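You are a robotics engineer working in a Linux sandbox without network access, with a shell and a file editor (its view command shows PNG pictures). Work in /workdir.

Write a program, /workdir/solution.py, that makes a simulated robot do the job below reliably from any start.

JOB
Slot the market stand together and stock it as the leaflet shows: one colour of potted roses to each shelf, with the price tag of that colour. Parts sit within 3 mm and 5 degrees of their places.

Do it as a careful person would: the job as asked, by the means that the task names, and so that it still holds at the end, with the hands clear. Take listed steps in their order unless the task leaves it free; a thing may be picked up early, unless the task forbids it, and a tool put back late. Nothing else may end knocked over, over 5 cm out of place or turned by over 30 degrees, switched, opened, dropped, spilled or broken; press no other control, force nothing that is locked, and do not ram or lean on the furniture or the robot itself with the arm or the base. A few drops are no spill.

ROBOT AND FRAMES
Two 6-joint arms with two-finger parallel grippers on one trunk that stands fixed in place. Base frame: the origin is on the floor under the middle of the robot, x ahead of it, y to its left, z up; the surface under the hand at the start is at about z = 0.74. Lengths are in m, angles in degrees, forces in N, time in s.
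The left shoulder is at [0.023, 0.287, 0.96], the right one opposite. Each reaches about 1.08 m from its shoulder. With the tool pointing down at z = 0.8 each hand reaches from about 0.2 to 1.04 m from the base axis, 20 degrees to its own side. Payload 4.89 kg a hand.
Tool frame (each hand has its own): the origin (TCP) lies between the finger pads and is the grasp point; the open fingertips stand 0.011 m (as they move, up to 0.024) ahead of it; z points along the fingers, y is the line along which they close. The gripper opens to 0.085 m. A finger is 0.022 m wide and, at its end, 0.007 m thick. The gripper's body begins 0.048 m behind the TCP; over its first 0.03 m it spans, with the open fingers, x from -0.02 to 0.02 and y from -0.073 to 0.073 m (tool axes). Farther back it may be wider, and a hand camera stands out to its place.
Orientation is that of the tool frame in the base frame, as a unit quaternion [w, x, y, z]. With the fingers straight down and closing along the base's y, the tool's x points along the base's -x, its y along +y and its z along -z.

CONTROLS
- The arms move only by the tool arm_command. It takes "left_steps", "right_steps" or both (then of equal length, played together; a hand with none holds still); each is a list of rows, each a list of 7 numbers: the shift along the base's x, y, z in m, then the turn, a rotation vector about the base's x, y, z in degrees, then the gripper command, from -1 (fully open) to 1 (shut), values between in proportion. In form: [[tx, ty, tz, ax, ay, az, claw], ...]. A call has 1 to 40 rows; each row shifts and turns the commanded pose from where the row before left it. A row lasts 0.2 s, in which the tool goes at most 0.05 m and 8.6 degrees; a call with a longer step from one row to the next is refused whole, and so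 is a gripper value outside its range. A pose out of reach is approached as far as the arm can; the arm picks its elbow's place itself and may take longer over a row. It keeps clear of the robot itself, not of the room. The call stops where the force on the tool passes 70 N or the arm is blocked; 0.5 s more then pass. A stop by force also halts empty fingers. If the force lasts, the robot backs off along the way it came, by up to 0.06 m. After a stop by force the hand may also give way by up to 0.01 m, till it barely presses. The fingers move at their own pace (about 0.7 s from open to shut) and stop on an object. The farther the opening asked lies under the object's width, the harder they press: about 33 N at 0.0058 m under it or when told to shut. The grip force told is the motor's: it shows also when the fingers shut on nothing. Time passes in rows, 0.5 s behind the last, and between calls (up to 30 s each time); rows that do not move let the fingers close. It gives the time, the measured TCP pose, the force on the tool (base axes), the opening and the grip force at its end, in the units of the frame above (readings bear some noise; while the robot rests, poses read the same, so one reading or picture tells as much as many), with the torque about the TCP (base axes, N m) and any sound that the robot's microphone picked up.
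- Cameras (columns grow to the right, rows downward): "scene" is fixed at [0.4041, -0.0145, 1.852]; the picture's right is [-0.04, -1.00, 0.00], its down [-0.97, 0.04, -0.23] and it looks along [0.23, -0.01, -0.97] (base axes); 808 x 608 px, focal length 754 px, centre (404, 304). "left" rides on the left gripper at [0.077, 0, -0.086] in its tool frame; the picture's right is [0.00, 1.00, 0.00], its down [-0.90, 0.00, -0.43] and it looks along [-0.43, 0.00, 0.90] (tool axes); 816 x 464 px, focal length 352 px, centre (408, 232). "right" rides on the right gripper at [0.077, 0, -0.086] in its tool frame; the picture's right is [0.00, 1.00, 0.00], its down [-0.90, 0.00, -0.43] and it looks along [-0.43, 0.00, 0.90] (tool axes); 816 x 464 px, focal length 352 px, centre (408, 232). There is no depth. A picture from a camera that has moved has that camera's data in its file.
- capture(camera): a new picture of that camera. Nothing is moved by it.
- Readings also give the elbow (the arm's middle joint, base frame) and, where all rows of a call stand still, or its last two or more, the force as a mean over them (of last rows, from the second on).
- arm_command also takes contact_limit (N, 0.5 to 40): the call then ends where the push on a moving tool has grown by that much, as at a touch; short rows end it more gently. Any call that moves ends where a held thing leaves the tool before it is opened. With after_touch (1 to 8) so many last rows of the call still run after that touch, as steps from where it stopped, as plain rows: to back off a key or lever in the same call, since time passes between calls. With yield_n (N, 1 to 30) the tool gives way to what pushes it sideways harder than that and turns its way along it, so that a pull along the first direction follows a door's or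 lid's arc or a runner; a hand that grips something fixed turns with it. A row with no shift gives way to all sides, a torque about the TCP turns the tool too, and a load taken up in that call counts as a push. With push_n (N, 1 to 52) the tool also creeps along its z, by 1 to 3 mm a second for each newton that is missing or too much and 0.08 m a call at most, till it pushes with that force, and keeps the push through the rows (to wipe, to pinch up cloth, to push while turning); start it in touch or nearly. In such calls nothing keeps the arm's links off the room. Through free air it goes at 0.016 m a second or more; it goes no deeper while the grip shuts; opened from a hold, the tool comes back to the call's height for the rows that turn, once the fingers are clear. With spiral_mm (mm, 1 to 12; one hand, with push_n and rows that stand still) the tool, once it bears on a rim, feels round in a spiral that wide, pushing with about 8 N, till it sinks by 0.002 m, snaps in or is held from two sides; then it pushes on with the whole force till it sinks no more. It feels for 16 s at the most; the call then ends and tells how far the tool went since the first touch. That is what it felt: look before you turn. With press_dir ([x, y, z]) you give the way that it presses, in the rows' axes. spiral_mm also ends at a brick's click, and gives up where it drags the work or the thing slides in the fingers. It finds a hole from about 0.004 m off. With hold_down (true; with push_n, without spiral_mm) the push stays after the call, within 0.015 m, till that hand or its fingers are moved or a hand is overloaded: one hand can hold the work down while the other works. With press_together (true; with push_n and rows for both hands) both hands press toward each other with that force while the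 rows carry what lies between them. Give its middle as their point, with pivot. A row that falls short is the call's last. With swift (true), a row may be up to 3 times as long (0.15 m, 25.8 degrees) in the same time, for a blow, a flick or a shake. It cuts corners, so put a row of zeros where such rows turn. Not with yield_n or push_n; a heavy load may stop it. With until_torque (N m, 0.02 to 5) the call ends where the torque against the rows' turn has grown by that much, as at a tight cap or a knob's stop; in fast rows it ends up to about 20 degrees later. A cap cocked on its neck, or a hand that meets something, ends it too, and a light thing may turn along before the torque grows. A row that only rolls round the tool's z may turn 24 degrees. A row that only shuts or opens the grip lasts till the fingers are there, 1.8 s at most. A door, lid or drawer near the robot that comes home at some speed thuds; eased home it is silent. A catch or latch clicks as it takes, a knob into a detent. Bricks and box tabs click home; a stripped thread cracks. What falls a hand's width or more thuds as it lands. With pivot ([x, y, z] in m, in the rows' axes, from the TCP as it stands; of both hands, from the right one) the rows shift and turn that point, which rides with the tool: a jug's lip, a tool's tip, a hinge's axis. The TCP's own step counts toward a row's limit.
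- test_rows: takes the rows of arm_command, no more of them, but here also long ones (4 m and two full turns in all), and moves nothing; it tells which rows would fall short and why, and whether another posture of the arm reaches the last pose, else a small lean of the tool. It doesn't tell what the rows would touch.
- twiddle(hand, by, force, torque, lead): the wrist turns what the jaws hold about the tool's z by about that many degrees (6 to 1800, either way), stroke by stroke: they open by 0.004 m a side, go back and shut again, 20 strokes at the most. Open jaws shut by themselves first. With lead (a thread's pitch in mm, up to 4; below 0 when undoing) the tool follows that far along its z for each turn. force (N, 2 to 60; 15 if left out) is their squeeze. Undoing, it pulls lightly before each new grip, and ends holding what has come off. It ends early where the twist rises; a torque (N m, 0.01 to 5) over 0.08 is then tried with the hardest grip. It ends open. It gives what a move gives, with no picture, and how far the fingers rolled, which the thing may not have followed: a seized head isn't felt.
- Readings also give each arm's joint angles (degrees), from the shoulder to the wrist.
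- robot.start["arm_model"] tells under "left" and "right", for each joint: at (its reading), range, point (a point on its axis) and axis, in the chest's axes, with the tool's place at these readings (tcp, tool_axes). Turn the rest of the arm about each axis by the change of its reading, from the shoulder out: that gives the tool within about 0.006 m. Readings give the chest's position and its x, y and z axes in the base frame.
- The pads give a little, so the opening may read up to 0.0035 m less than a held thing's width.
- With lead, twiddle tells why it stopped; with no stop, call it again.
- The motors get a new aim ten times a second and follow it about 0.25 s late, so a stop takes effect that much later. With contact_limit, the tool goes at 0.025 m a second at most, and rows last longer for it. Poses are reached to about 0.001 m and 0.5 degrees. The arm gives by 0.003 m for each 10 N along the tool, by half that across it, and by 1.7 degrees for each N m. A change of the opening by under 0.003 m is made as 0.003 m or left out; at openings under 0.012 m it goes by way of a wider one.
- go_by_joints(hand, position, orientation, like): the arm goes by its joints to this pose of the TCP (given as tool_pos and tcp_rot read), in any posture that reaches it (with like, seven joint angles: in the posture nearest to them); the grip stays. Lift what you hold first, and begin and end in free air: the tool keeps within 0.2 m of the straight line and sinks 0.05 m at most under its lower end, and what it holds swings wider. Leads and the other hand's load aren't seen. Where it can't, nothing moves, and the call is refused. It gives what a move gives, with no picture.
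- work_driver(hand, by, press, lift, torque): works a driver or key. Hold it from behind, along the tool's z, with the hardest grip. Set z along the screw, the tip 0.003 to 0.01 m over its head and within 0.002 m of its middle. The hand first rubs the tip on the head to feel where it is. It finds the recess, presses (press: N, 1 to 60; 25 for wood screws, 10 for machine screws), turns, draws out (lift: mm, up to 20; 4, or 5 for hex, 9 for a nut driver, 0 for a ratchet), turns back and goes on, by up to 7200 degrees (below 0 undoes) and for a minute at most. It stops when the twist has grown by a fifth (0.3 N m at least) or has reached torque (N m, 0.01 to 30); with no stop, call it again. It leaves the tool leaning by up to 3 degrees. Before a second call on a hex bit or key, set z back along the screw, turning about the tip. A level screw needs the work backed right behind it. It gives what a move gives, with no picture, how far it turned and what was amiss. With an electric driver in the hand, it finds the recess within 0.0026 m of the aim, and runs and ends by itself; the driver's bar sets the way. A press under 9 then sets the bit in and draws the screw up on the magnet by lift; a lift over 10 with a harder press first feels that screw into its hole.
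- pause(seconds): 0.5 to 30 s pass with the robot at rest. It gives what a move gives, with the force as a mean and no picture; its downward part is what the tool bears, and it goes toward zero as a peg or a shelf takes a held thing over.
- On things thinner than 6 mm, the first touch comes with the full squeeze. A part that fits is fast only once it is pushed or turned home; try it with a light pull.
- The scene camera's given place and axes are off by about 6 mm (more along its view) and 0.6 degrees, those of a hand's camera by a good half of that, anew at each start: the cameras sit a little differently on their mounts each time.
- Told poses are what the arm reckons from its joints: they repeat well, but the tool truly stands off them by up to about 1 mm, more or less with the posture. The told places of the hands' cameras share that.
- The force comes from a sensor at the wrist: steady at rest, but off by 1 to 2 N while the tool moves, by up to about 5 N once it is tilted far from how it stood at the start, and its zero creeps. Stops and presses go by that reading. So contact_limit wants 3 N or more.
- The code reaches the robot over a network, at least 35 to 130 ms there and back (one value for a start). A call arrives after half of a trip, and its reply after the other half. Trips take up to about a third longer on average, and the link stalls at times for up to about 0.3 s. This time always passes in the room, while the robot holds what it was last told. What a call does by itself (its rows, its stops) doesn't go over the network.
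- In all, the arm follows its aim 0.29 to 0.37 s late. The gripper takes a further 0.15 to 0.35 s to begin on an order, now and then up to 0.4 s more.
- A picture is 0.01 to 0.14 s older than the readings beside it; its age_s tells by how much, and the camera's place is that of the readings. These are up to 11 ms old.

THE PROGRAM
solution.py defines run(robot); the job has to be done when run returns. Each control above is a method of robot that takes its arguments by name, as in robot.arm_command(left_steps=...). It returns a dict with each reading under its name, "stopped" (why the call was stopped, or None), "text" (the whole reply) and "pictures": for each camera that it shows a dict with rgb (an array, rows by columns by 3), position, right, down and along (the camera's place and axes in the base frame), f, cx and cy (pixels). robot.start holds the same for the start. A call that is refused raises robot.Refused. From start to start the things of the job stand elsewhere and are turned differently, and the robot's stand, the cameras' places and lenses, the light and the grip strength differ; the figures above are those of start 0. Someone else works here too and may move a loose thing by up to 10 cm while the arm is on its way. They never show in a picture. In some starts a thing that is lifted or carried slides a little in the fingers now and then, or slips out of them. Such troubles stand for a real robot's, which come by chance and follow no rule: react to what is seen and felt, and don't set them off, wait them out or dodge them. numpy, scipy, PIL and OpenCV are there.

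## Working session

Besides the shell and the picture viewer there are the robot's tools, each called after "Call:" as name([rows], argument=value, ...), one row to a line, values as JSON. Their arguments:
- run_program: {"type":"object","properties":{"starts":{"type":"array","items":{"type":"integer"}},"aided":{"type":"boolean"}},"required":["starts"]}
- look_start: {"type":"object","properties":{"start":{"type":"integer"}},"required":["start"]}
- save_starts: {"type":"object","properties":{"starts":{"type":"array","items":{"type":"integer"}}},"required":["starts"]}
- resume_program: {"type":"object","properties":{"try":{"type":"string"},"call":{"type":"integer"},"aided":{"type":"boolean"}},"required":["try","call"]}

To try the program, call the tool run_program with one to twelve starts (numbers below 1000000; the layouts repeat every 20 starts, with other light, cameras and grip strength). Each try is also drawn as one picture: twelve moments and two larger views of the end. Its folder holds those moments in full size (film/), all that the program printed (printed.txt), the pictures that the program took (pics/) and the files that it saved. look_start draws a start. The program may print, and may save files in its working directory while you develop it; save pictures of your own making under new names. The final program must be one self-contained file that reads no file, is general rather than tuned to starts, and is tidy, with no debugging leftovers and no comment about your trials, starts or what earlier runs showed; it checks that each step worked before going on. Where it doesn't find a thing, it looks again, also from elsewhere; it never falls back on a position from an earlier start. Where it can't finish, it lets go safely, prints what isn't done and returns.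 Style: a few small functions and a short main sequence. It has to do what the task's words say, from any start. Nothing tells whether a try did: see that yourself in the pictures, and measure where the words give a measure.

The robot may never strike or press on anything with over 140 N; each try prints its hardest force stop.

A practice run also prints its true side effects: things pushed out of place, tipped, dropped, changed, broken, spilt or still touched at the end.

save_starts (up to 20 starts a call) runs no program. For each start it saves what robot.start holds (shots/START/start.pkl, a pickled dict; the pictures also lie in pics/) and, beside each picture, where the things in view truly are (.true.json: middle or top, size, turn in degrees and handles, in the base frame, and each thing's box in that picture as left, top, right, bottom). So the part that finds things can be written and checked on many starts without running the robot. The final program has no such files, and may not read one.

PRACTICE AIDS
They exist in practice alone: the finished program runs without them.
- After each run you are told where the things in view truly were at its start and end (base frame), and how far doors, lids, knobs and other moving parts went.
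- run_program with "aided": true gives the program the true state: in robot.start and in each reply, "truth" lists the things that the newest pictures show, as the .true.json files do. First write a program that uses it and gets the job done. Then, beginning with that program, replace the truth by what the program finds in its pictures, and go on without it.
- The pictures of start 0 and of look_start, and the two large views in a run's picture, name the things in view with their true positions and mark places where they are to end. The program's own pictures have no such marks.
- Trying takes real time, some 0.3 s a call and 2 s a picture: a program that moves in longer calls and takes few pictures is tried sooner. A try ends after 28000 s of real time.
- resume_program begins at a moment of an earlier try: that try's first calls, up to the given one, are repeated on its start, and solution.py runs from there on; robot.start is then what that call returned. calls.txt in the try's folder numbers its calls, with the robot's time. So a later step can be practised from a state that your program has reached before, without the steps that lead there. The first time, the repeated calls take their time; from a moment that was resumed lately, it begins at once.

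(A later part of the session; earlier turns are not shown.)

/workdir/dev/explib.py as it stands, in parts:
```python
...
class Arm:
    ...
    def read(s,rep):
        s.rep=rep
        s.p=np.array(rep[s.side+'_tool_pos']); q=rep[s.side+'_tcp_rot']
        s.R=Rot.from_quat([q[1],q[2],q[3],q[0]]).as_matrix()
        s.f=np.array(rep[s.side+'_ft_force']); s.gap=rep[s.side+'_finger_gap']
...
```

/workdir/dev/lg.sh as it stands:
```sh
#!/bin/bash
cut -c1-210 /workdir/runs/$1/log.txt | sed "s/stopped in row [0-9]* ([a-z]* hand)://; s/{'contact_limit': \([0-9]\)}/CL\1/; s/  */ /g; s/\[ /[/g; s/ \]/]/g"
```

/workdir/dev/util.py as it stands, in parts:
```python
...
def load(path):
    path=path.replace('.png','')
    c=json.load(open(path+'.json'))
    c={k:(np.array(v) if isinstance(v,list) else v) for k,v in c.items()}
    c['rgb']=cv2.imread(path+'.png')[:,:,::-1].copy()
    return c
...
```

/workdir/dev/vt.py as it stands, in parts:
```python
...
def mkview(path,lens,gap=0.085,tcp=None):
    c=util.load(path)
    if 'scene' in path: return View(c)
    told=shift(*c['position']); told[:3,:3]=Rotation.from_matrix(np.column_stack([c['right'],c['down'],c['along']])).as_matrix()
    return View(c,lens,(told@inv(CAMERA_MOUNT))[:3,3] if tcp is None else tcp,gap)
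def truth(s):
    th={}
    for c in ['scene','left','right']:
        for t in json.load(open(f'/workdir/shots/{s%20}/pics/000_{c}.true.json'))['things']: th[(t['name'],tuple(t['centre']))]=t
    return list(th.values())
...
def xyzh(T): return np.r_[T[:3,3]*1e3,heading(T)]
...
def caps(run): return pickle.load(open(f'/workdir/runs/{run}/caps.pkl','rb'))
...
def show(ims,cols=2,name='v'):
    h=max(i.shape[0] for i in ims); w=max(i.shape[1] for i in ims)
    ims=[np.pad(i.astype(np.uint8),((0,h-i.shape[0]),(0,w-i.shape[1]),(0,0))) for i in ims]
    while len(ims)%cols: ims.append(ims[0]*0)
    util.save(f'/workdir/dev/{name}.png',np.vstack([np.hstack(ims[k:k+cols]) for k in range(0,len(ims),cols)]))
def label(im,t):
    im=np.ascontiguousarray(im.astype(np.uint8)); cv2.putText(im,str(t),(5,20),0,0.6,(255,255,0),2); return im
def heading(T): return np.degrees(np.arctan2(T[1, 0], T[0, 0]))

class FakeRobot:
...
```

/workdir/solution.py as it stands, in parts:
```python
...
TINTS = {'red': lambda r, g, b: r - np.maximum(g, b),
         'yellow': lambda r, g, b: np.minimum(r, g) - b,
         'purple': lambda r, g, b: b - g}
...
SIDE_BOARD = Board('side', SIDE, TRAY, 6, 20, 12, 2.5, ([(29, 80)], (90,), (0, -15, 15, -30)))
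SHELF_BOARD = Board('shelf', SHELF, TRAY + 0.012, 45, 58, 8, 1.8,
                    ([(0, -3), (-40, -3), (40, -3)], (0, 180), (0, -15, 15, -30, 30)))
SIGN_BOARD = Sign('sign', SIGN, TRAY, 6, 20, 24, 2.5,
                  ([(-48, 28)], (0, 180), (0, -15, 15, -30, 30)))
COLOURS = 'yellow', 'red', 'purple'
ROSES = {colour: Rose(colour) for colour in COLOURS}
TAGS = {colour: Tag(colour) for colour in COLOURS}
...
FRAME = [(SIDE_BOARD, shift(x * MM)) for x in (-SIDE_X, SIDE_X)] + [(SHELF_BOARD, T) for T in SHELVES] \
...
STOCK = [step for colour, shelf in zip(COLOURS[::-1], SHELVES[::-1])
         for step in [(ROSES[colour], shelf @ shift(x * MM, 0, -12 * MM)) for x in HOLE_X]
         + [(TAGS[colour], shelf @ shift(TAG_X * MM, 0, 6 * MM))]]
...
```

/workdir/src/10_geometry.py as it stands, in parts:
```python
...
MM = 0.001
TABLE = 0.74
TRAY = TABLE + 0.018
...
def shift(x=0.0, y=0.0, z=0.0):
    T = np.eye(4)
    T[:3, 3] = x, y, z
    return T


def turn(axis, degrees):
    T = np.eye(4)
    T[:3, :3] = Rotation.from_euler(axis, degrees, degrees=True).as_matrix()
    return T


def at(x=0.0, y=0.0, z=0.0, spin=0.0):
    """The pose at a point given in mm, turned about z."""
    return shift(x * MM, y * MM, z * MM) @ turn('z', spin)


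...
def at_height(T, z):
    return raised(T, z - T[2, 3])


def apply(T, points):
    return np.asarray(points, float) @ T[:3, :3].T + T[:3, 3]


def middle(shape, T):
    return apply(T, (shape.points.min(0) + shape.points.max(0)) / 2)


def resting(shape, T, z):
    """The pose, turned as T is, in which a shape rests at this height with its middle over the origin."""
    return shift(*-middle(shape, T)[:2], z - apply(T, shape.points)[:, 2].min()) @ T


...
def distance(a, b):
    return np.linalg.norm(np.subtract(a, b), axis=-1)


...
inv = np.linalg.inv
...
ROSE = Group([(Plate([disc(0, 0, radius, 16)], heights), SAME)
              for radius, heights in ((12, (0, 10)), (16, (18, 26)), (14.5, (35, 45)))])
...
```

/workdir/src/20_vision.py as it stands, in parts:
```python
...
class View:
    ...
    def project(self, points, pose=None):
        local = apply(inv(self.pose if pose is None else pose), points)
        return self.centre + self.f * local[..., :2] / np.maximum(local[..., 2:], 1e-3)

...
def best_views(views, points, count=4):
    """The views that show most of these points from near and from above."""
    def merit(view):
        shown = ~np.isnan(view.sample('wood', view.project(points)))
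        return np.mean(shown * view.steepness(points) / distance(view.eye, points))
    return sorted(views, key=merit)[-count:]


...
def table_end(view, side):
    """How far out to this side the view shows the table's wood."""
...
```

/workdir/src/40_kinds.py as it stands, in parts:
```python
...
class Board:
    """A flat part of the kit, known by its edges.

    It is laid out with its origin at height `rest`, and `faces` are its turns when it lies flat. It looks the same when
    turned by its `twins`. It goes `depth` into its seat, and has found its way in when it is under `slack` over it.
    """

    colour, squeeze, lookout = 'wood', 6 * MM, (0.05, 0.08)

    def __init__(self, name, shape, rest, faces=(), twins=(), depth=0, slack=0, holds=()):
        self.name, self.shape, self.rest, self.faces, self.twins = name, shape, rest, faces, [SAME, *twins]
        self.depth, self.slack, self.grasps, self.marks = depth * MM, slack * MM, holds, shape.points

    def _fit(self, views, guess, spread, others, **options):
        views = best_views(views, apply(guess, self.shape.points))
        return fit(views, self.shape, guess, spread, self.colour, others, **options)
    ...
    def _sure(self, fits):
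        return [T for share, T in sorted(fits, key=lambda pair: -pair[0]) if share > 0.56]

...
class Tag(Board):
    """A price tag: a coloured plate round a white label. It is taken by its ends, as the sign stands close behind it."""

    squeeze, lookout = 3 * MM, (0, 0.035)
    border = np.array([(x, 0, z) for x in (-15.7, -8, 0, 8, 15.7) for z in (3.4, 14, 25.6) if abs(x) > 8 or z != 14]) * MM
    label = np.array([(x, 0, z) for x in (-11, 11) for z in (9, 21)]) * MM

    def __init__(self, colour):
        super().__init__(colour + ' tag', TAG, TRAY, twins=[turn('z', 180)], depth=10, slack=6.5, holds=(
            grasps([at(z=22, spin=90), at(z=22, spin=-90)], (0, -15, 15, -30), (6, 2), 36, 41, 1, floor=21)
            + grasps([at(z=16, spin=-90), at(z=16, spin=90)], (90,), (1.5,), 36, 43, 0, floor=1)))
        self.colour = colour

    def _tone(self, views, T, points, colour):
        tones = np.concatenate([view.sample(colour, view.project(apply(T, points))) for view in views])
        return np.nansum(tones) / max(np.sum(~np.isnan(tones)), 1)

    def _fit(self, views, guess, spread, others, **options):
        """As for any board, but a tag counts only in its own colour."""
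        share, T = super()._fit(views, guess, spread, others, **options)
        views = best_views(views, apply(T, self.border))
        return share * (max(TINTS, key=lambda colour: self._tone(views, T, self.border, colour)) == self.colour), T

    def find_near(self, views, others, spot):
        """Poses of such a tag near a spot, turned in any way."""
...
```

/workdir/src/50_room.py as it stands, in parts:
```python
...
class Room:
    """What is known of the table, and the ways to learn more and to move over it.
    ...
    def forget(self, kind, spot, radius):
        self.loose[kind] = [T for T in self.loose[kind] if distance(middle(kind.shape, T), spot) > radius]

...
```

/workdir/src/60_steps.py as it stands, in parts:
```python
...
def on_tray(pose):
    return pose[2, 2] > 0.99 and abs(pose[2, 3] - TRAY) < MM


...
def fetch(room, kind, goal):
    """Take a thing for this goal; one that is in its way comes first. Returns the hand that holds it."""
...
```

```bash
cd /workdir; python3 - <<'E'
import re
p='src/40_kinds.py'; s=open(p).read()
s=s.replace("""        views = best_views(views, apply(T, self.border))
        return share * (max(TINTS, key=lambda colour: self._tone(views, T, self.border, colour)) == self.colour), T
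""","""        views = best_views(views, apply(T, self.border))
        tones = {colour: self._tone(views, T, self.border, colour) for colour in TINTS}
        return share * (tones.pop(self.colour) > max(tones.values()) + 0.1), T
""")
s=s.replace("colour, squeeze, lookout = 'wood', 6 * MM, (0.05, 0.08)","colour, sure, squeeze, lookout = 'wood', 0.56, 6 * MM, (0.05, 0.08)")
s=s.replace("if share > 0.56]","if share > self.sure]")
s=s.replace("    squeeze, lookout = 3 * MM, (0, 0.035)\n    border","    sure, squeeze, lookout = 0.5, 3 * MM, (0, 0.035)\n    border")
open(p,'w').write(s)
E
head -50 dev/t5.py; echo; cat dev/t7.py; python3 -c "
import json
for t in json.load(open('shots/11/pics/000_scene.true.json'))['things']: print(t)"
```

```text
from vt import *
D='/workdir/runs/003_start0/pics/'
lL=np.array([-0.81e-3,2.11e-3,2.88e-3,-0.16,0.32,0]); lR=np.array([1.16e-3,1.35e-3,-2.18e-3,-0.19,-0.54,0.23])
vs=[mkview(D+n+'_left',lL) for n in('022','025','027')]
acc={}
for x,y in((.658,.406),(.664,.334),(.670,.261)):
    G=shift(x,y,0.770)@turn('z',5)
    T,q=fit(vs,SHELF,G,(5,5,3,0,0,2)); print(mm6(inv(G)@T),q); edge_offsets(acc,vs,SHELF,T,reach=3)
    for v in vs[:2]:
        xr=(-.125,.125); yr=(-.02,.02); print('  ',*[b for b in blobs(orth(v,T,xr,yr,0.0001,w=0.006),xr,yr,0.0001,120,40,700)])
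report(acc,SHELF,3.2)
# sign plane search
v1,v2=vs[2],mkview(D+'029_left',lL)
xr=(-.135,.135); yr=(-.005,.06); res=0.0002
ims=[]
for d in (0.0625,):
    S=T@shift(0,-d,-0.012)
    ims+=[util.grid(orth(v1,S,xr,yr,res,(0,2),0.003),xr,yr,res),util.grid(orth(v2,S,xr,yr,res,(0,2),-0.003),xr,yr,res)]
v=mkview(D+'037_right',lR); xr=(-.027,.027); yr=(-.005,.035); res=0.00012
a=util.grid(orth(v,shift(.786,-.288,.758)@turn('z',-90),xr,yr,res,(0,2),-0.0015),xr,yr,res,0.005)
v=mkview('/workdir/runs/006_start0/pics/054_left',lL); xr=(-.027,.027); yr=(-.005,.055); res=0.00018
b=util.grid(orth(v,shift(.637,-.22,.758),xr,yr,res,(0,2)),xr,yr,res,0.005)
v=mkview(D+'045_right',lR)
c=util.grid(orth(v,shift(.54,-.273,.758)@turn('z',90),xr,yr,res,(0,2)),xr,yr,res,0.005)
row=np.hstack([a[:333],b[:333],c[:333]]); row=np.pad(row,((0,0),(0,ims[0].shape[1]-row.shape[1]),(0,0)))
util.save('/workdir/dev/v.png',np.vstack(ims+[row]))

from vt import *
d=sorted(glob.glob('/workdir/runs/008*'))[-1].split('/')[-1]
lL=np.array([-0.81e-3,2.11e-3,2.88e-3,-0.16,0.32,0]); lR=np.array([1.16e-3,1.35e-3,-2.18e-3,-0.19,-0.54,0.23])
Ls=[mkview(p,lL) for p in pics(d,'left')[1:]]; Rs=[mkview(p,lR) for p in pics(d,'right')[1:]]
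xr=(-.08,.08); yr=(-.05,.13); res=0.00025
T=Rs[-2].tool@turn('y',180)
a=util.grid(orth(Ls[0],T,xr,yr,res,(1,2),0.008),xr,yr,res)
xr=(-.03,.03); yr=(-.05,.022); res=0.0001
b=util.grid(orth(Ls[1],T,xr,yr,res,(1,2)),xr,yr,res,0.005)
T=Rs[-1].tool@turn('y',180); xr=(-.14,.06); yr=(-.05,.202); res=0.00035
c=util.grid(orth(Ls[2],T,xr,yr,res,(0,2),0.0),xr,yr,res,0.02)
g=lambda im:(255*(im[:720]/255.)**0.6).astype(np.uint8)
util.save('/workdir/dev/v.png',np.hstack([g(a),g(b),g(c)]))
{'name': 'stand foot', 'centre': [0.767, -0.121, 0.749], 'size': [0.256, 0.196, 0.018], 'yaw': -92.0, 'tilt': 0, 'foot_top_z': [0.74, 0.758], 'box': [320, 211, 498, 351]}
{'name': 'stepped side', 'centre': [0.76, -0.491, 0.837], 'size': [0.006, 0.176, 0.182], 'yaw': -88.0, 'tilt': 0, 'foot_top_z': [0.746, 0.928], 'box': [630, 156, 678, 291]}
{'name': 'stepped side', 'centre': [0.761, -0.536, 0.837], 'size': [0.006, 0.176, 0.182], 'yaw': -88.0, 'tilt': 0, 'foot_top_z': [0.746, 0.928], 'box': [659, 151, 710, 281]}
{'name': 'stand shelf', 'centre': [0.712, 0.307, 0.773], 'size': [0.252, 0.045, 0.006], 'yaw': 5.0, 'tilt': 0, 'foot_top_z': [0.77, 0.776], 'box': [102, 266, 134, 380]}
{'name': 'potted rose', 'centre': [0.697, -0.368, 0.782], 'size': [0.032, 0.032, 0.048], 'yaw': 56.0, 'tilt': 0, 'foot_top_z': [0.758, 0.806], 'box': [566, 286, 591, 310]}
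{'name': 'potted rose', 'centre': [0.642, -0.319, 0.782], 'size': [0.032, 0.032, 0.048], 'yaw': -88.0, 'tilt': 0, 'foot_top_z': [0.758, 0.806], 'box': [540, 327, 565, 351]}
{'name': 'potted rose', 'centre': [0.618, -0.522, 0.782], 'size': [0.032, 0.032, 0.048], 'yaw': -50.0, 'tilt': 0, 'foot_top_z': [0.758, 0.806], 'box': [676, 325, 705, 349]}
{'name': 'price tag', 'centre': [0.861, -0.38, 0.767], 'size': [0.036, 0.003, 0.038], 'yaw': -88.0, 'tilt': 0, 'foot_top_z': [0.748, 0.786], 'box': [551, 192, 578, 203]}
{'name': 'stand shelf', 'centre': [0.718, 0.234, 0.773], 'size': [0.252, 0.045, 0.006], 'yaw': 5.0, 'tilt': 0, 'foot_top_z': [0.77, 0.776], 'box': [150, 256, 180, 263]}
{'name': 'potted rose', 'centre': [0.793, -0.392, 0.782], 'size': [0.032, 0.032, 0.048], 'yaw': -143.0, 'tilt': 0, 'foot_top_z': [0.758, 0.806], 'box': [570, 223, 595, 248]}
{'name': 'potted rose', 'centre': [0.778, -0.315, 0.782], 'size': [0.032, 0.032, 0.048], 'yaw': -88.0, 'tilt': 0, 'foot_top_z': [0.758, 0.806], 'box': [522, 239, 546, 263]}
{'name': 'potted rose', 'centre': [0.566, -0.336, 0.756], 'size': [0.032, 0.032, 0.048], 'yaw': 95.0, 'tilt': 90, 'foot_top_z': [0.733, 0.779], 'box': [556, 373, 582, 407]}
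{'name': 'price tag', 'centre': [0.862, -0.442, 0.767], 'size': [0.036, 0.003, 0.038], 'yaw': -88.0, 'tilt': 0, 'foot_top_z': [0.748, 0.786], 'box': [590, 186, 617, 197]}
{'name': 'stand shelf', 'centre': [0.725, 0.162, 0.773], 'size': [0.252, 0.045, 0.006], 'yaw': 5.0, 'tilt': 0, 'foot_top_z': [0.77, 0.776], 'box': [197, 246, 254, 410]}
{'name': 'potted rose', 'centre': [0.71, -0.317, 0.782], 'size': [0.032, 0.032, 0.048], 'yaw': -88.0, 'tilt': 0, 'foot_top_z': [0.758, 0.806], 'box': [531, 282, 555, 307]}
{'name': 'potted rose', 'centre': [0.632, -0.396, 0.782], 'size': [0.032, 0.032, 0.048], 'yaw': 6.0, 'tilt': 0, 'foot_top_z': [0.758, 0.806], 'box': [592, 327, 618, 351]}
```

```bash
cd /workdir; cat > dev/t14.py <<'E'
"""offline plan feasibility over layouts"""
exec(open('/workdir/dev/vt.py').read())
def layout(s):
    room=Room(FakeRobot(s)); th=truth(s)
    P=lambda t,z:shift(*t['centre'][:2],z)@turn('z',t['yaw'])
    get=lambda n:[t for t in th if t['name']==n]
    foot=P(get('stand foot')[0],TRAY); toward=room.right.chain.points[0]-foot[:3,3]
    room.stand=foot@turn('z',180*(foot[:3,1]@toward>0))
    sides=sorted([P(t,TRAY) for t in get('stepped side')],key=lambda T:-T[1,3])
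    if len(sides)==1: sides.append(sides[0]@at(45))
    room.loose[SIDE_BOARD]=sides
    sh=sorted([P(t,TRAY+.012) for t in get('stand shelf')],key=lambda T:T[1,3])
    while len(sh)<3: sh.append(sh[-1]@at(0,72.5))
    room.loose[SHELF_BOARD]=sh
    room.loose[SIGN_BOARD]=[at_height(sh[0]@at(0,-68.5),TRAY)]
    tags=sorted([P(t,TRAY) for t in get('price tag')],key=lambda T:T[1,3])
    while len(tags)<3: tags.append(tags[-1]@at(-62))
    for c,T in zip(COLOURS[::-1],tags): room.loose[TAGS[c]]=[T]
    roses=[]
    for t in get('potted rose'):
        if t['tilt']>45: T=shift(*t['centre'][:2],0)@turn('z',t['yaw'])@resting(ROSE,turn('x',90),TABLE)
        else: T=shift(*t['centre'][:2],t['foot_top_z'][0])
        roses.append(T)
    rng=np.random.default_rng(s); rng.shuffle(roses)
    for i,T in enumerate(roses): room.loose[ROSES[COLOURS[i%3]]].append(T)
    room.right.bound=0.62 if s not in (13,15,17,18) else 0.79; room.left.bound=0.6
    return room
if __name__=='__main__':
  def pick(room,kind,ch):
    room.forget(kind,middle(kind.shape,ch.pose),MM)
    if on_tray(ch.pose) and kind in ROSES.values(): room.vacant.append(middle(kind.shape,ch.pose))
    ch.hand.load=kind; out.append('%s%s%.0f'%(kind.name[0]+kind.name.split()[-1][0],ch.hand.name[0].upper(),ch.cost)); return ch.hand
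  def lay_down(room,hand,goal): room.loose[hand.load].append(goal); out.append('->'+('up' if goal[2,2]>.9 else 'ly'))
  Room.seek=lambda *a:None
  for s in map(int,sys.argv[1:]):
    room=layout(s); out=[]; tm=0
    for kind,place in FRAME+STOCK:
        t=time.time()
        try: fetch(room,kind,room.stand@place)
        except Trouble as e: out.append(kind.name+':'+str(e)[-5:])
        tm=max(tm,time.time()-t)
        room.built.append((kind,place))
    print(s,'yaw %.0f'%heading(room.stand),' '.join(out),'maxT %.1f'%tm,flush=True)
E
export OMP_NUM_THREADS=1; python3 dev/t14.py 0 1 2 3 4 5 6 7 8 9 > /tmp/a.txt 2>&1 & python3 dev/t14.py 10 11 12 13 14 15 16 17 18 19 > /tmp/b.txt 2>&1; wait; cat /tmp/a.txt /tmp/b.txt
```

```text
0 yaw -77 ssR0 ssR0 ssL0 ssL0 ssL0 ssL0 prR0 prR1 prR1 ptR3 rrR0 rrR1 rrR1 rtR3 yrR0 yrR1 yellow rose: seen ytR3 maxT 1.4
1 yaw 8 ssR1 ssR3 ssL0 ssL0 ssL2 ssL0 prR0 prR1 prR2 ptR5 rrR0 rrR1 rrR1 rtR5 yrR0 yrR1 yellow rose: seen ytR4 maxT 2.1
2 yaw -11 ssR0 ssR1 ssL0 ssL0 shelf:reach ssL0 prR0 prR1 prR2 ptR4 rrR0 rrR1 rrR3 ->up rrR1 rtR3 yrR0 yrR1 yellow rose: seen ytR3 maxT 1.5
3 yaw -82 ssR0 side:reach ssL0 ssL0 ssL1 ssL1 prR0 prR1 prR1 ptR3 rrR0 rrR1 rrR2 rtR3 yrR0 yrR1 yellow rose: seen ytR3 maxT 1.3
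4 yaw 5 ssR1 side:reach ssL0 ssL0 ssL0 ssL0 prR0 prR1 prL7 ->up prR1 ptR3 rrR0 rrR1 rrR1 rtR3 yrR0 yrR1 yellow rose: seen ytR3 maxT 3.1
5 yaw -91 ssR0 ssR0 ssL0 ssL0 ssL0 ssL0 prR0 prR1 prR1 purple tag:reach rrR0 rrR1 rrR1 rtR3 yrR0 yrR1 yellow rose: seen ytR3 maxT 1.2
6 yaw -84 ssR0 ssR0 ssL0 ssL0 ssL0 ssL0 prR0 prR1 prR1 ptR3 rrR0 rrR1 rrR1 rtR3 yrR0 yrR1 yellow rose: seen ytR3 maxT 1.0
7 yaw -84 ssR0 ssR0 ssL0 ssL0 ssL0 ssL0 prR0 prR1 prR1 ptR3 rrR0 rrR1 rrR1 rtR3 yrR0 yrR1 yellow rose: seen ytR3 maxT 1.3
8 yaw -0 ssR0 ssR1 ssL0 ssL0 shelf:reach ssL0 prR0 prR1 prR1 ptR4 rrR0 rrR1 rrR1 rtR3 yrR0 yrR1 yellow rose: seen ytR3 maxT 1.2
9 yaw -85 ssR0 side:reach ssL0 ssL0 ssL0 ssL1 prR0 prR1 prR1 ptR3 rrR0 rrR1 rrR2 rtR3 yrR0 yrR1 yellow rose: seen ytR3 maxT 1.4
10 yaw -88 ssR1 ssR0 ssL0 ssL0 shelf:reach ssL0 prR1 prR1 prR1 ptR3 rrR0 rrR1 rrR1 rtR3 yrR0 yrR1 yellow rose: seen ytR3 maxT 2.3
11 yaw -92 side:reach side:reach ssL1 ssL1 ssL3 ssL3 prR0 prR1 prR4 ->ly prR4 ->ly prR4 ->ly purple rose:reach ptR8 rrR0 rrR1 rrR1 rtR3 yrR0 yrR2 yellow rose: seen ytR7 maxT 11.8
12 yaw -91 ssR1 side:reach ssL0 ssL0 ssL1 ssL2 prR1 prR1 prR1 ptR3 rrR0 rrR1 rrR1 rtR3 yrR0 yrR1 yellow rose: seen ytR3 maxT 2.4
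13 yaw -90 ssR0 ssR0 ssL1 ssL1 ssL1 ssL1 prR0 prR1 prR7 ->up prR1 ptR26 rrR0 rrR1 rrR1 rtR3 yrR0 yrR1 yellow rose: seen ytR3 maxT 2.0
14 yaw -90 ssR0 ssR0 ssL1 ssL1 ssL1 ssL1 prR0 prR1 prR1 ptR18 rrR0 rrR1 rrR1 rtR3 yrR0 yrR1 yellow rose: seen ytR3 maxT 1.0
15 yaw -92 ssR0 ssR0 ssL1 ssL1 ssL1 ssL1 prR0 prR1 prR1 ptR6 rrR0 rrR1 rrR9 ->up rrR1 rtR3 yrR0 yrR1 yellow rose: seen ytR3 maxT 3.0
16 yaw -99 side:reach side:reach ssL1 ssL1 ssL1 ssL2 prR0 prR1 prR2 ptR6 rrR0 rrR1 red rose:reach rtR3 yrR0 yrR1 yellow rose: seen ytR6 maxT 0.8
17 yaw -87 ssR0 ssR0 ssL0 ssL0 ssL0 ssL0 prR0 prR1 prR1 ptR3 rrR0 rrR1 rrR1 rtR3 yrR0 yrR3 ->up yrR1 yellow rose: seen ytR3 maxT 1.3
18 yaw -90 ssR0 ssR0 ssL0 ssL1 ssL2 ssL2 prR0 prR1 prR1 purple tag:reach rrR0 rrR1 rrR4 ->ly rrR3 ->up rrR1 rtR3 yrR0 yrR1 yellow rose: seen ytR3 maxT 4.4
19 yaw -90 ssR0 ssR0 ssL1 ssL1 ssL1 ssL1 prR0 prR1 prR2 ptR3 rrR0 rrR1 rrR1 rtR3 yrR0 yrR1 yellow rose: seen ytR3 maxT 1.9
```

```bash
cd /workdir; cat > /tmp/q.py <<'E'
__name__='x'
exec(open('/workdir/dev/t14.py').read())
for s in range(20):
    th=truth(s); f=lambda n:[(int(t['centre'][0]*1000),int(t['centre'][1]*1000)) for t in th if t['name']==n]
    sc=mkview(f'/workdir/shots/{s}/pics/000_scene.png',None)
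    print(s,'foot',f('stand foot'),'sides',f('stepped side'),'shelves',f('stand shelf'),'tags',f('price tag'),'end %.3f %.3f'%(table_end(sc,-1),table_end(sc,1)))
E
python3 /tmp/q.py
```

```text
0 foot [(692, -16)] sides [(682, -396), (681, -441)] shelves [(658, 406), (664, 334), (670, 261)] tags [(786, -288), (786, -350)] end 0.665 0.590
1 foot [(746, 61)] sides [(767, -358), (770, -402)] shelves [(725, 435), (728, 362), (731, 289)] tags [(863, -242), (867, -304)] end 0.650 0.655
2 foot [(693, 82)] sides [(711, -291), (714, -336)] shelves [(676, 478), (678, 405), (681, 332)] tags [(807, -176), (811, -238)] end 0.525 0.710
3 foot [(759, -69)] sides [(732, -446), (737, -491)] shelves [(721, 326), (724, 253), (727, 180)] tags [(823, -327), (830, -389)] end 0.730 0.575
4 foot [(644, -39)] sides [(654, -453), (657, -498)] shelves [(614, 327), (614, 254), (615, 181)] tags [(752, -339), (756, -401)] end 0.720 0.450
5 foot [(702, -32)] sides [(667, -384), (666, -429)] shelves [(683, 384), (678, 311), (673, 238)] tags [(773, -277), (772, -339)] end 0.660 0.585
6 foot [(672, -22)] sides [(635, -404), (639, -449)] shelves [(615, 404), (621, 331), (627, 259)] tags [(729, -287), (734, -349)] end 0.665 0.630
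7 foot [(649, -11)] sides [(668, -389), (669, -434)] shelves [(641, 388), (636, 315), (631, 243)] tags [(770, -278), (771, -340)] end 0.680 0.620
8 foot [(706, 61)] sides [(675, -335), (675, -380)] shelves [(674, 448), (675, 375), (676, 302)] tags [(779, -228), (779, -290)] end 0.530 0.675
9 foot [(733, -66)] sides [(676, -445), (676, -490)] shelves [(657, 325), (661, 252), (665, 179)] tags [(780, -337), (780, -399)] end 0.750 0.540
10 foot [(691, 82)] sides [(708, -300), (713, -345)] shelves [(677, 483), (673, 410), (668, 337)] tags [(799, -181), (806, -242)] end 0.590 0.720
11 foot [(767, -121)] sides [(760, -491), (761, -536)] shelves [(712, 307), (718, 234), (725, 162)] tags [(861, -380), (862, -442)] end 0.795 0.480
12 foot [(792, -42)] sides [(774, -437), (773, -482)] shelves [(774, 350), (767, 277), (760, 205)] tags [(881, -332), (879, -394)] end 0.745 0.575
13 foot [(715, -125)] sides [(689, -491), (696, -535)] shelves [(663, 275), (670, 203), (678, 130)] tags [(776, -368), (785, -430)] end 0.775 0.525
14 foot [(722, -38)] sides [(675, -400), (679, -444)] shelves [(667, 382), (672, 309), (677, 237)] tags [(770, -284), (775, -345)] end 0.685 0.610
15 foot [(691, -29)] sides [(715, -392), (719, -437)] shelves [(659, 381), (669, 308), (679, 236)] tags [(810, -276), (815, -338)] end 0.675 0.650
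16 foot [(719, -82)] sides [(695, -465), (698, -510)] shelves [(689, 346), (684, 273), (679, 200)] tags [(791, -350), (796, -412)] end 0.690 0.580
17 foot [(651, -12)] sides [(651, -394), (655, -438)] shelves [(634, 389), (631, 316), (628, 243)] tags [(746, -278), (751, -340)] end 0.445 0.295
18 foot [(765, -125)] sides [(740, -475), (739, -520)] shelves [(732, 270), (729, 197), (725, 124)] tags [(846, -369), (844, -431)] end 0.775 0.475
19 foot [(628, 30)] sides [(579, -352), (582, -397)] shelves [(556, 425), (567, 353), (577, 281)] tags [(676, -237), (680, -299)] end 0.585 0.685
```

```bash
cd /workdir; python3 - <<'E'
p='dev/t14.py'; s=open(p).read()
s=s.replace("tags.append(tags[-1]@at(-62))","tags.append(tags[-1]@at(62*np.sign(tags[-1][1,0])))")
s=s.replace("room.right.bound=0.62 if s not in (13,15,17,18) else 0.79; room.left.bound=0.6","sc=mkview(f'/workdir/shots/{s}/pics/000_scene.png',None); room.right.bound=max(table_end(sc,-1),.575,-sides[1][1,3]+.2)+.02; room.left.bound=max(table_end(sc,1),sh[2][1,3]+.19)+.02")
s=s.replace("    rng=np.random","    while len(roses)<9: roses.append(roses[0]@at(0,0,0)) if False else None; break\n    rng=np.random")
open(p,'w').write(s)
E
export OMP_NUM_THREADS=1; python3 dev/t14.py 0 1 2 3 4 5 6 7 8 9 > /tmp/a.txt 2>&1 & python3 dev/t14.py 10 11 12 13 14 15 16 17 18 19 > /tmp/b.txt 2>&1; wait; cat /tmp/a.txt /tmp/b.txt | sed 's/yellow rose: seen//'
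```

```text
0 yaw -77 ssR0 ssR0 ssL0 ssL0 ssL0 ssL0 prR0 prR1 prR1 ptR3 rrR0 rrR1 rrR1 rtR3 yrR0 yrR1  ytR3 maxT 1.2
1 yaw 8 ssR1 ssR3 ssL0 ssL0 ssL0 ssL0 prR0 prR1 prR2 ptR5 rrR0 rrR1 rrR1 rtR5 yrR0 yrR1  ytR4 maxT 1.8
2 yaw -11 ssR0 ssR1 ssL0 ssL0 ssL0 ssL0 prR0 prR1 prR2 ptR4 rrR0 rrR1 rrR3 ->up rrR1 rtR3 yrR0 yrR1  ytR3 maxT 1.5
3 yaw -82 ssR0 ssR0 ssL0 ssL0 ssL1 ssL1 prR0 prR1 prR1 ptR3 rrR0 rrR1 rrR1 rtR3 yrR0 yrR1  ytR3 maxT 1.0
4 yaw 5 ssR1 ssR1 ssL0 ssL0 ssL0 ssL0 prR0 prR1 prL7 ->up prR1 ptR3 rrR0 rrR1 rrR1 rtR3 yrR0 yrR1  ytR3 maxT 2.9
5 yaw -91 ssR0 ssR0 ssL0 ssL0 ssL0 ssL0 prR0 prR1 prR1 purple tag:reach rrR0 rrR1 rrR1 rtR3 yrR0 yrR1  ytR3 maxT 1.1
6 yaw -84 ssR0 ssR0 ssL0 ssL0 ssL0 ssL0 prR0 prR1 prR1 ptR3 rrR0 rrR1 rrR1 rtR3 yrR0 yrR1  ytR3 maxT 1.0
7 yaw -84 ssR0 ssR0 ssL0 ssL0 ssL0 ssL0 prR0 prR1 prR1 ptR3 rrR0 rrR1 rrR1 rtR3 yrR0 yrR1  ytR3 maxT 1.0
8 yaw -0 ssR0 ssR1 ssL0 ssL0 ssL0 ssL0 prR0 prR1 prR1 ptR4 rrR0 rrR1 rrR1 rtR3 yrR0 yrR1  ytR3 maxT 1.2
9 yaw -85 ssR0 ssR0 ssL0 ssL0 ssL0 ssL1 prR0 prR1 prR1 ptR3 rrR0 rrR1 rrR1 rtR3 yrR0 yrR1  ytR3 maxT 1.1
10 yaw -88 ssR1 ssR0 ssL0 ssL0 ssL0 ssL0 prR1 prR1 prR1 ptR3 rrR0 rrR1 rrR1 rtR3 yrR0 yrR1  ytR3 maxT 2.2
11 yaw -92 ssR0 ssR0 ssL1 ssL1 ssL3 ssL3 prR0 prR1 prR4 ->ly prR6 ->up prR1 ptR8 rrR0 rrR1 rrR1 rtR3 yrR0 yrR1  ytR3 maxT 7.0
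12 yaw -91 ssR1 ssR0 ssL0 ssL0 ssL1 ssL2 prR1 prR1 prR1 ptR3 rrR0 rrR1 rrR1 rtR3 yrR0 yrR1  ytR3 maxT 2.2
13 yaw -90 ssR0 ssR0 ssL1 ssL1 ssL1 ssL1 prR0 prR1 prR7 ->up prR1 ptR26 rrR0 rrR1 rrR1 rtR3 yrR0 yrR1  ytR3 maxT 2.1
14 yaw -90 ssR0 ssR0 ssL1 ssL1 ssL1 ssL1 prR0 prR1 prR1 ptR18 rrR0 rrR1 rrR1 rtR3 yrR0 yrR1  ytR3 maxT 1.1
15 yaw -92 ssR0 ssR0 ssL1 ssL1 ssL1 ssL1 prR0 prR1 prR1 ptR6 rrR0 rrR1 rrR6 ->ly rrR6 ->up rrR1 rtR3 yrR0 yrR1  ytR3 maxT 5.5
16 yaw -99 ssR0 ssR0 ssL1 ssL1 ssL1 ssL2 prR0 prR1 prR1 ptR6 rrR0 rrR1 rrR1 rtR3 yrR0 yrR1  ytR3 maxT 0.8
17 yaw -87 ssR0 ssR0 ssL0 ssL0 ssL0 ssL0 prR0 prR1 prR1 ptR3 rrR0 rrR1 rrR1 rtR3 yrR0 yrR3 ->up yrR1  ytR3 maxT 1.2
18 yaw -90 ssR0 ssR0 ssL0 ssL1 ssL2 ssL2 prR0 prR1 prR1 purple tag:reach rrR0 rrR1 rrR4 ->ly rrR3 ->up rrR1 rtR3 yrR0 yrR1  ytR3 maxT 4.6
19 yaw -90 ssR0 ssR0 ssL1 ssL1 ssL1 ssL1 prR0 prR1 prR2 ptR3 rrR0 rrR1 rrR1 rtR3 yrR0 yrR1  ytR3 maxT 1.8
```

```bash
cd /workdir; cat > /tmp/q.py <<'E'
__name__='x'
exec(open('/workdir/dev/t14.py').read())
ims=[]
for s in (5,13,14,18,11,16):
    room=layout(s)
    k=TAGS['purple']; T=room.loose[k][0]
    near=[(round(distance(P[:2,3],T[:2,3])*1e3),(apply(inv(T),P[:3,3])*1e3).round()) for r in ROSES.values() for P in room.loose[r] if distance(P[:2,3],T[:2,3])<.08]
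    print(s,xyzh(T),near)
    v=mkview(f'/workdir/shots/{s}/pics/000_scene.png',None); c=v.project(T[:3,3]).astype(int)
    im=v.rgb[max(c[1]-60,0):c[1]+100,c[0]-70:c[0]+130]; ims.append(label(cv2.resize(im,None,fx=2,fy=2,interpolation=cv2.INTER_CUBIC).clip(0,255),s))
show(ims,3)
E
python3 /tmp/q.py
```

```text
5 [ 774.08 -215.01  758.    -91.  ] []
13 [ 767.37 -306.6   758.    -82.  ] []
14 [ 764.6  -222.24  758.    -85.  ] [(56, array([-15., -53.,   0.]))]
18 [ 847.08 -307.01  758.    -91.  ] [(63, array([  8., -63.,   0.]))]
11 [ 858.84 -318.04  758.    -88.  ] []
16 [ 786.68 -288.15  758.    -86.  ] []
```

View /workdir/dev/v.png

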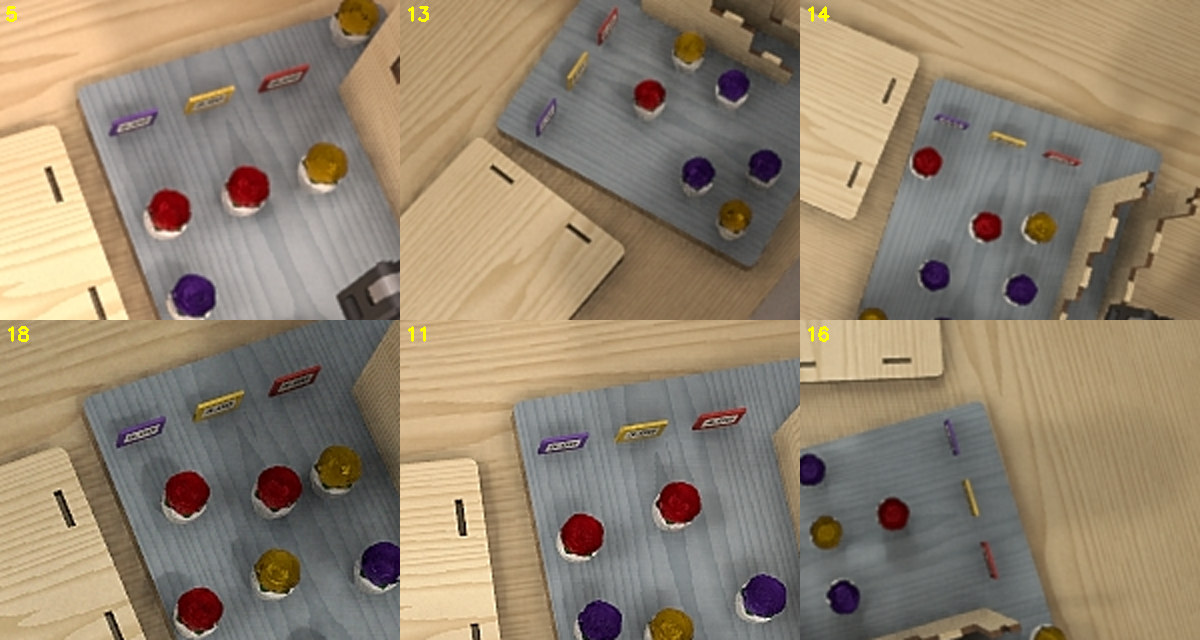

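```bash
cd /workdir; for r in 014_start0 014_start13; do dev/lg.sh $r | grep -E "=====|^\[[0-9 ]*\] [lr] 1 " | sed 's/M \[[^]]*\]//' | head -44 | cut -c1-110; done; cat > /tmp/q.py <<'E'
exec(open('/workdir/dev/vt.py').read())
R='014_start0'
cs=caps(R); print([(c['n'],c['cam'][0]) for c in cs])
E
python3 /tmp/q.py
```

```text
[34 48] ===== side [-110. 0. 0.]
[38 74] r 1 [710.2 -394.9 861.8] F [0.3 0. 1.1]  gap 5.9 
[44 86] r 1 [695.6 98. 860.] F [0.3 -0.4 0.]  gap 20.0 
[47 88] ===== side [110. 0. 0.]
[51 96] r 1 [710.2 -440.1 862.4] F [-0.2 0.3 1.6]  gap 5.9 
[57 106] r 1 e [-0.3 -0.2 8. -0. -0.2 -0.2] F [1.4 -0.2 -0.9]  gap 5.9 
[59 110] r 1 [745.6 -116.3 862.7] F [1. -0.3 -0.4]  gap 20.0 
[62 112] ===== shelf [0. -62. 26.]
[67 124] l 1 [657.6 406.3 788.9] F [-0.2 0.6 0.4]  gap 44.8 
[73 136] l 1 [631.2 -30.6 802.1] F [0.4 0.1 -0.4]  gap 58.1 
[76 141] ===== shelf [0. -12. 62.]
[80 150] l 1 [663.5 333.9 789.5] F [-0.3 0.2 0.]  gap 44.8 
[86 163] l 1 [679.9 -18.1 839.5] F [0.1 0.7 -0.3]  gap 58.1 
[89 167] ===== shelf [0. 38. 98.]
[93 175] l 1 [669.6 262. 789.4] F [-0.1 0.7 1.7]  gap 44.8 
[99 188] l 1 [728.4 -6.7 875.5] F [0.3 0.4 0.5]  gap 58.1 
[102 192] ===== sign [0. 76. 146.]
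[106 199] l 1 [626.7 189.9 811.] F [0.3 0.3 -0.6]  gap 5.9 
[112 212] l 1 [754.4 48.4 956.8] F [0.2 0. -0.2]  gap 20.0 
[124 228] ===== purple rose [-74. 38. 86.]
[128 237] r 1 [637.4 -342.8 800.4] F [0.7 -0.7 0.5]  gap 31.4 
[134 249] r 1 [712.5 65.4 885.5] F [0.9 -0.9 -0.5]  gap 42.5 
[137 252] ===== purple rose [-21. 38. 86.]
[141 259] r 1 [637.6 -219.9 801.8] F [0.5 -0.4 -0.3]  gap 31.4 
[147 271] r 1 [723.8 13.6 887.9] F [0.6 -0.6 0.]  gap 41.4 
[150 274] ===== purple rose [32. 38. 86.]
[154 281] r 1 [541. -272.2 801.9] F [0.5 -0.1 -0.6]  gap 31.8 
[160 293] r 1 [735.9 -38.6 888.8] F [0.9 -0.1 0.1]  gap 41.4 
[163 296] ===== purple tag [78. 38. 104.]
[167 304] r 1 [787. -224.8 805.2] F [1.5 0.3 0.4]  gap 35.9 
[173 314] r 1 e [-0.3 -0. 7.4 0. -0. 0.1] F [1.2 0.4 3.6]  gap 35.9 
[174 315] r 1 e [1.1 -0.1 7.3 0. -0. 0.1] F [0.9 0.1 3.9]  gap 35.9 
[175 316] r 1 e [1. 0.8 7.1 -0.1 -0. 0.1] F [0.7 -1.2 3.8]  gap 35.9 
[176 317] r 1 e [0.7 0.9 7.1 0.1 -0.1 0.1] F [2.9 -0.2 3.3]  gap 35.9 
[177 318] r 1 e [-0.6 0.4 7.4 0.1 -0.1 0.1] F [2.4 -0.2 4.1]  gap 35.9 
[178 318] r 1 e [-0.2 -0.8 7.4 0. 0.1 0.2] F [1.2 0.4 3.7]  gap 35.9 
[179 319] r 1 e [0.9 -0.7 7.1 0. 0.1 0.2] F [1.1 -0.1 3.7]  gap 35.9 
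[180 320] r 1 e [0.7 0.3 7.1 -0.1 0.1 0.2] F [0.7 -0.5 3.5]  gap 35.9 
[181 321] r 1 e [1.7 0.4 7.1 0. 0.1 0.2] F [0.7 -0.2 3.2]  gap 35.9 
[182 322] r 1 e [2. 1.4 7. -0.1 0.1 0.2] F [0.8 -1. 3.7]  gap 35.9 
[183 323] r 1 e [0.8 2.4 7. -0.1 -0.1 0.1] F [3. -0.3 3.5]  gap 35.9 
[184 324] r 1 e [-0.6 1.7 7.1 -0.1 -0.1 0.1] F [2.8 -0.5 3.9]  gap 35.9 
[185 325] r 1 e [-1.5 -0. 7. -0.1 -0.1 0.1] F [2.3 -0.1 4.1]  gap 35.9 
[186 326] r 1 e [-1. -1.7 7.2 0.1 -0.1 0.1] F [1.6 0.6 4.4]  gap 35.9 
[32 48] ===== side [-110. 0. 0.]
[36 72] r 1 [723.2 -531.3 862.6] F [0. 0. 0.8]  gap 6.0 
[42 84] r 1 e [0.5 -0.5 8.2 0.2 0.1 -0.] F [-0.8 0.6 0.]  gap 6.0 
[44 88] r 1 [744.5 -15. 862.7] F [0.1 0.3 0.9]  gap 20.1 
[47 91] ===== side [110. 0. 0.]
[51 99] r 1 [717.4 -487.4 862.2] F [-0.2 -0.1 1.1]  gap 6.0 
[57 110] r 1 [745.4 -235.7 861.2] F [-0.2 0.2 0.8]  gap 20.1 
[60 113] ===== shelf [0. -62. 26.]
[65 125] l 1 [678.5 129.5 789.7] F [-0.5 -0.1 0.]  gap 44.7 
[71 138] l 1 e [-0.4 0.1 7.3 -0.1 -0.2 -0.1] F [-0.8 -0.5 3.7]  gap 44.7 
[72 139] l 1 e [0.5 -0.1 7.3 -0.1 -0.1 -0.3] F [-2.3 -0.2 4.1]  gap 44.7 
[73 140] l 1 e [0.4 0.5 7.1 -0.1 -0.1 -0.1] F [-1.2 -1. 3.7]  gap 44.7 
[74 141] l 1 e [-0.7 1.7 4.7 0.5 -0. -0.] F [-0.3 -0.4 -0.3]  gap 44.7 
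[76 144] l 1 [653.8 -125.2 802.6] F [0.2 0.3 0.]  gap 57.9 
[79 148] ===== shelf [0. -12. 62.]
[83 158] l 1 [670.6 202. 788.3] F [0. 0. 0.]  gap 44.7 
[89 170] l 1 e [-0.4 -0.1 5.4 0.3 -0.1 0.1] F [0. 0.3 0.]  gap 44.7 
[91 173] l 1 [704. -125.8 837.2] F [0.2 0.6 0.3]  gap 57.9 
[94 178] ===== shelf [0. 38. 98.]
[98 188] l 1 [663.6 274.5 789.] F [-0.4 0.3 0.1]  gap 44.7 
[104 200] l 1 e [0.1 -0.1 5.9 -0.3 0.1 0.1] F [-1.7 0.6 2.6]  gap 44.7 
[105 201] l 1 e [0.6 -0.1 6.1 -0.3 0.1 -0.] F [-3.6 0. 2.5]  gap 44.7 
[106 202] l 1 e [0.8 0.6 6. -0.4 -0.2 -0.1] F [-2.6 0.1 2.6]  gap 44.7 
[107 203] l 1 e [0.2 1.2 5.7 -0.5 -0.3 0.1] F [-1.1 -0.1 1.8]  gap 44.7 
[108 204] l 1 e [-0.7 0.7 4.1 0.1 -0.2 0.1] F [0. 0.1 -0.3]  gap 44.7 
[110 206] l 1 [753.7 -125.8 873.5] F [-0.4 0.2 0.4]  gap 57.9 
[113 210] ===== sign [0. 76. 146.]
[117 218] l 1 [631.4 55.8 809.8] F [0.3 1.5 0.5]  gap 6.0 
[123 231] l 1 e [-0.3 0.2 9.7 0.1 0. -0.1] F [0. -0.3 4.4]  gap 6.0 
[124 232] l 1 e [0.2 0.2 9.4 0.2 0.1 0.] F [-1.6 -0.4 5.3]  gap 6.0 
[125 233] l 1 e [0.3 0.3 9.4 0.2 0.1 0.] F [-1.3 -0.4 5.5]  gap 6.0 
[126 234] l 1 e [-0.1 0.7 9.5 0.1 0. 0.] F [-0.5 -0.5 4.1]  gap 6.0 
[127 235] l 1 e [-0.5 0.2 9.5 0.1 -0.1 -0.] F [0.6 -0.4 5.]  gap 6.0 
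[128 236] l 1 e [-0.4 -1.1 9.2 0. -0.1 -0.1] F [0.3 0.1 3.5]  gap 6.0 
[129 237] l 1 e [0.3 -1.1 9.3 0. 0.1 -0.1] F [-1.5 -0.2 3.5]  gap 6.0 
[130 238] l 1 e [0.1 -0.4 9.5 -0.1 0.2 -0.1] F [-1.5 -0.1 3.7]  gap 6.0 
[131 239] l 1 e [1.2 -0.5 9.5 -0.1 0.2 -0.1] F [-1.7 0. 3.3]  gap 6.0 
[132 240] l 1 e [0.7 1. 9.2 0. 0.1 -0.1] F [-1.3 -0.6 4.1]  gap 6.0 
[133 241] l 1 e [0.1 1.9 9.4 -0.1 0. 0.] F [-0.6 -0.3 3.9]  gap 6.0 
[134 242] l 1 e [-1. 0.8 6.7 -0.3 -0. 0.1] F [2.2 -1. 0.]  gap 6.0 
[136 245] l 1 [790.7 -70.6 954.] F [0.4 -0.4 0.5]  gap 20.1 
[148 261] ===== purple rose [-74. 38. 86.]
[152 270] r 1 [561.8 -394.8 800.6] F [-0.2 0.2 1.2]  gap 31.5 
[158 282] r 1 [754.4 -51.1 885.3] F [-0.1 0.5 0.7]  gap 42.3 
[(3, 'l'), (5, 'l'), (7, 'l'), (9, 'l'), (11, 'l'), (13, 'l'), (15, 'l'), (17, 'l'), (20, 'r'), (22, 'r'), (24, 'r'), (26, 'r'), (28, 'r'), (30, 'r'), (32, 'r'), (34, 'r'), (36, 'r'), (40, 'r'), (47, 'r'), (49, 'r'), (53, 'r'), (62, 'r'), (65, 'l'), (69, 'l'), (76, 'l'), (78, 'l'), (82, 'l'), (89, 'l'), (91, 'l'), (95, 'l'), (102, 'l'), (104, 'l'), (108, 'l'), (115, 'l'), (118, 'r'), (120, 'r'), (122, 'r'), (124, 'r'), (126, 'r'), (130, 'r'), (137, 'r'), (139, 'r'), (143, 'r'), (150, 'r'), (152, 'r'), (156, 'r'), (163, 'r'), (165, 'r'), (169, 'r'), (227, 'r'), (229, 'r'), (231, 'r'), (233, 'r'), (235, 'r'), (237, 'r'), (239, 'r'), (241, 'r'), (244, 'l'), (246, 'l'), (248, 'l'), (250, 'l'), (252, 'l'), (255, 'r'), (257, 'r'), (259, 'r'), (261, 'r'), (263, 'r'), (265, 'r'), (267, 'r'), (270, 'l'), (272, 'l'), (274, 'l'), (276, 'l'), (278, 'l'), (281, 'r'), (283, 'r'), (285, 'r'), (287, 'r'), (289, 'r'), (291, 'r'), (293, 'r'), (296, 'l'), (298, 'l'), (300, 'l'), (302, 'l'), (304, 'l'), (307, 'r'), (311, 'r'), (318, 'r'), (320, 'r'), (324, 'r'), (331, 'r'), (333, 'r'),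 (337, 'r'), (344, 'r'), (346, 'r'), (350, 'r'), (357, 'r'), (359, 'r'), (361, 'r'), (363, 'r'), (365, 'r'), (367, 'r'), (369, 'r'), (373, 'r'), (380, 'r'), (382, 'r'), (386, 'r'), (393, 'r'), (395, 'r'), (399, 'r'), (406, 'r'), (408, 'r'), (412, 'r'), (462, 'r'), (464, 'r'), (466, 'r'), (468, 'r'), (470, 'r'), (472, 'r'), (474, 'r'), (476, 'r'), (479, 'l'), (481, 'l'), (483, 'l'), (485, 'l'), (487, 'l'), (490, 'r'), (492, 'r'), (494, 'r'), (496, 'r'), (498, 'r'), (500, 'r'), (502, 'r'), (505, 'l'), (507, 'l'), (509, 'l'), (511, 'l'), (513, 'l'), (516, 'r'), (518, 'r'), (520, 'r'), (522, 'r'), (524, 'r'), (526, 'r'), (528, 'r'), (531, 'l'), (533, 'l'), (535, 'l'), (537, 'l'), (539, 'l')]
```

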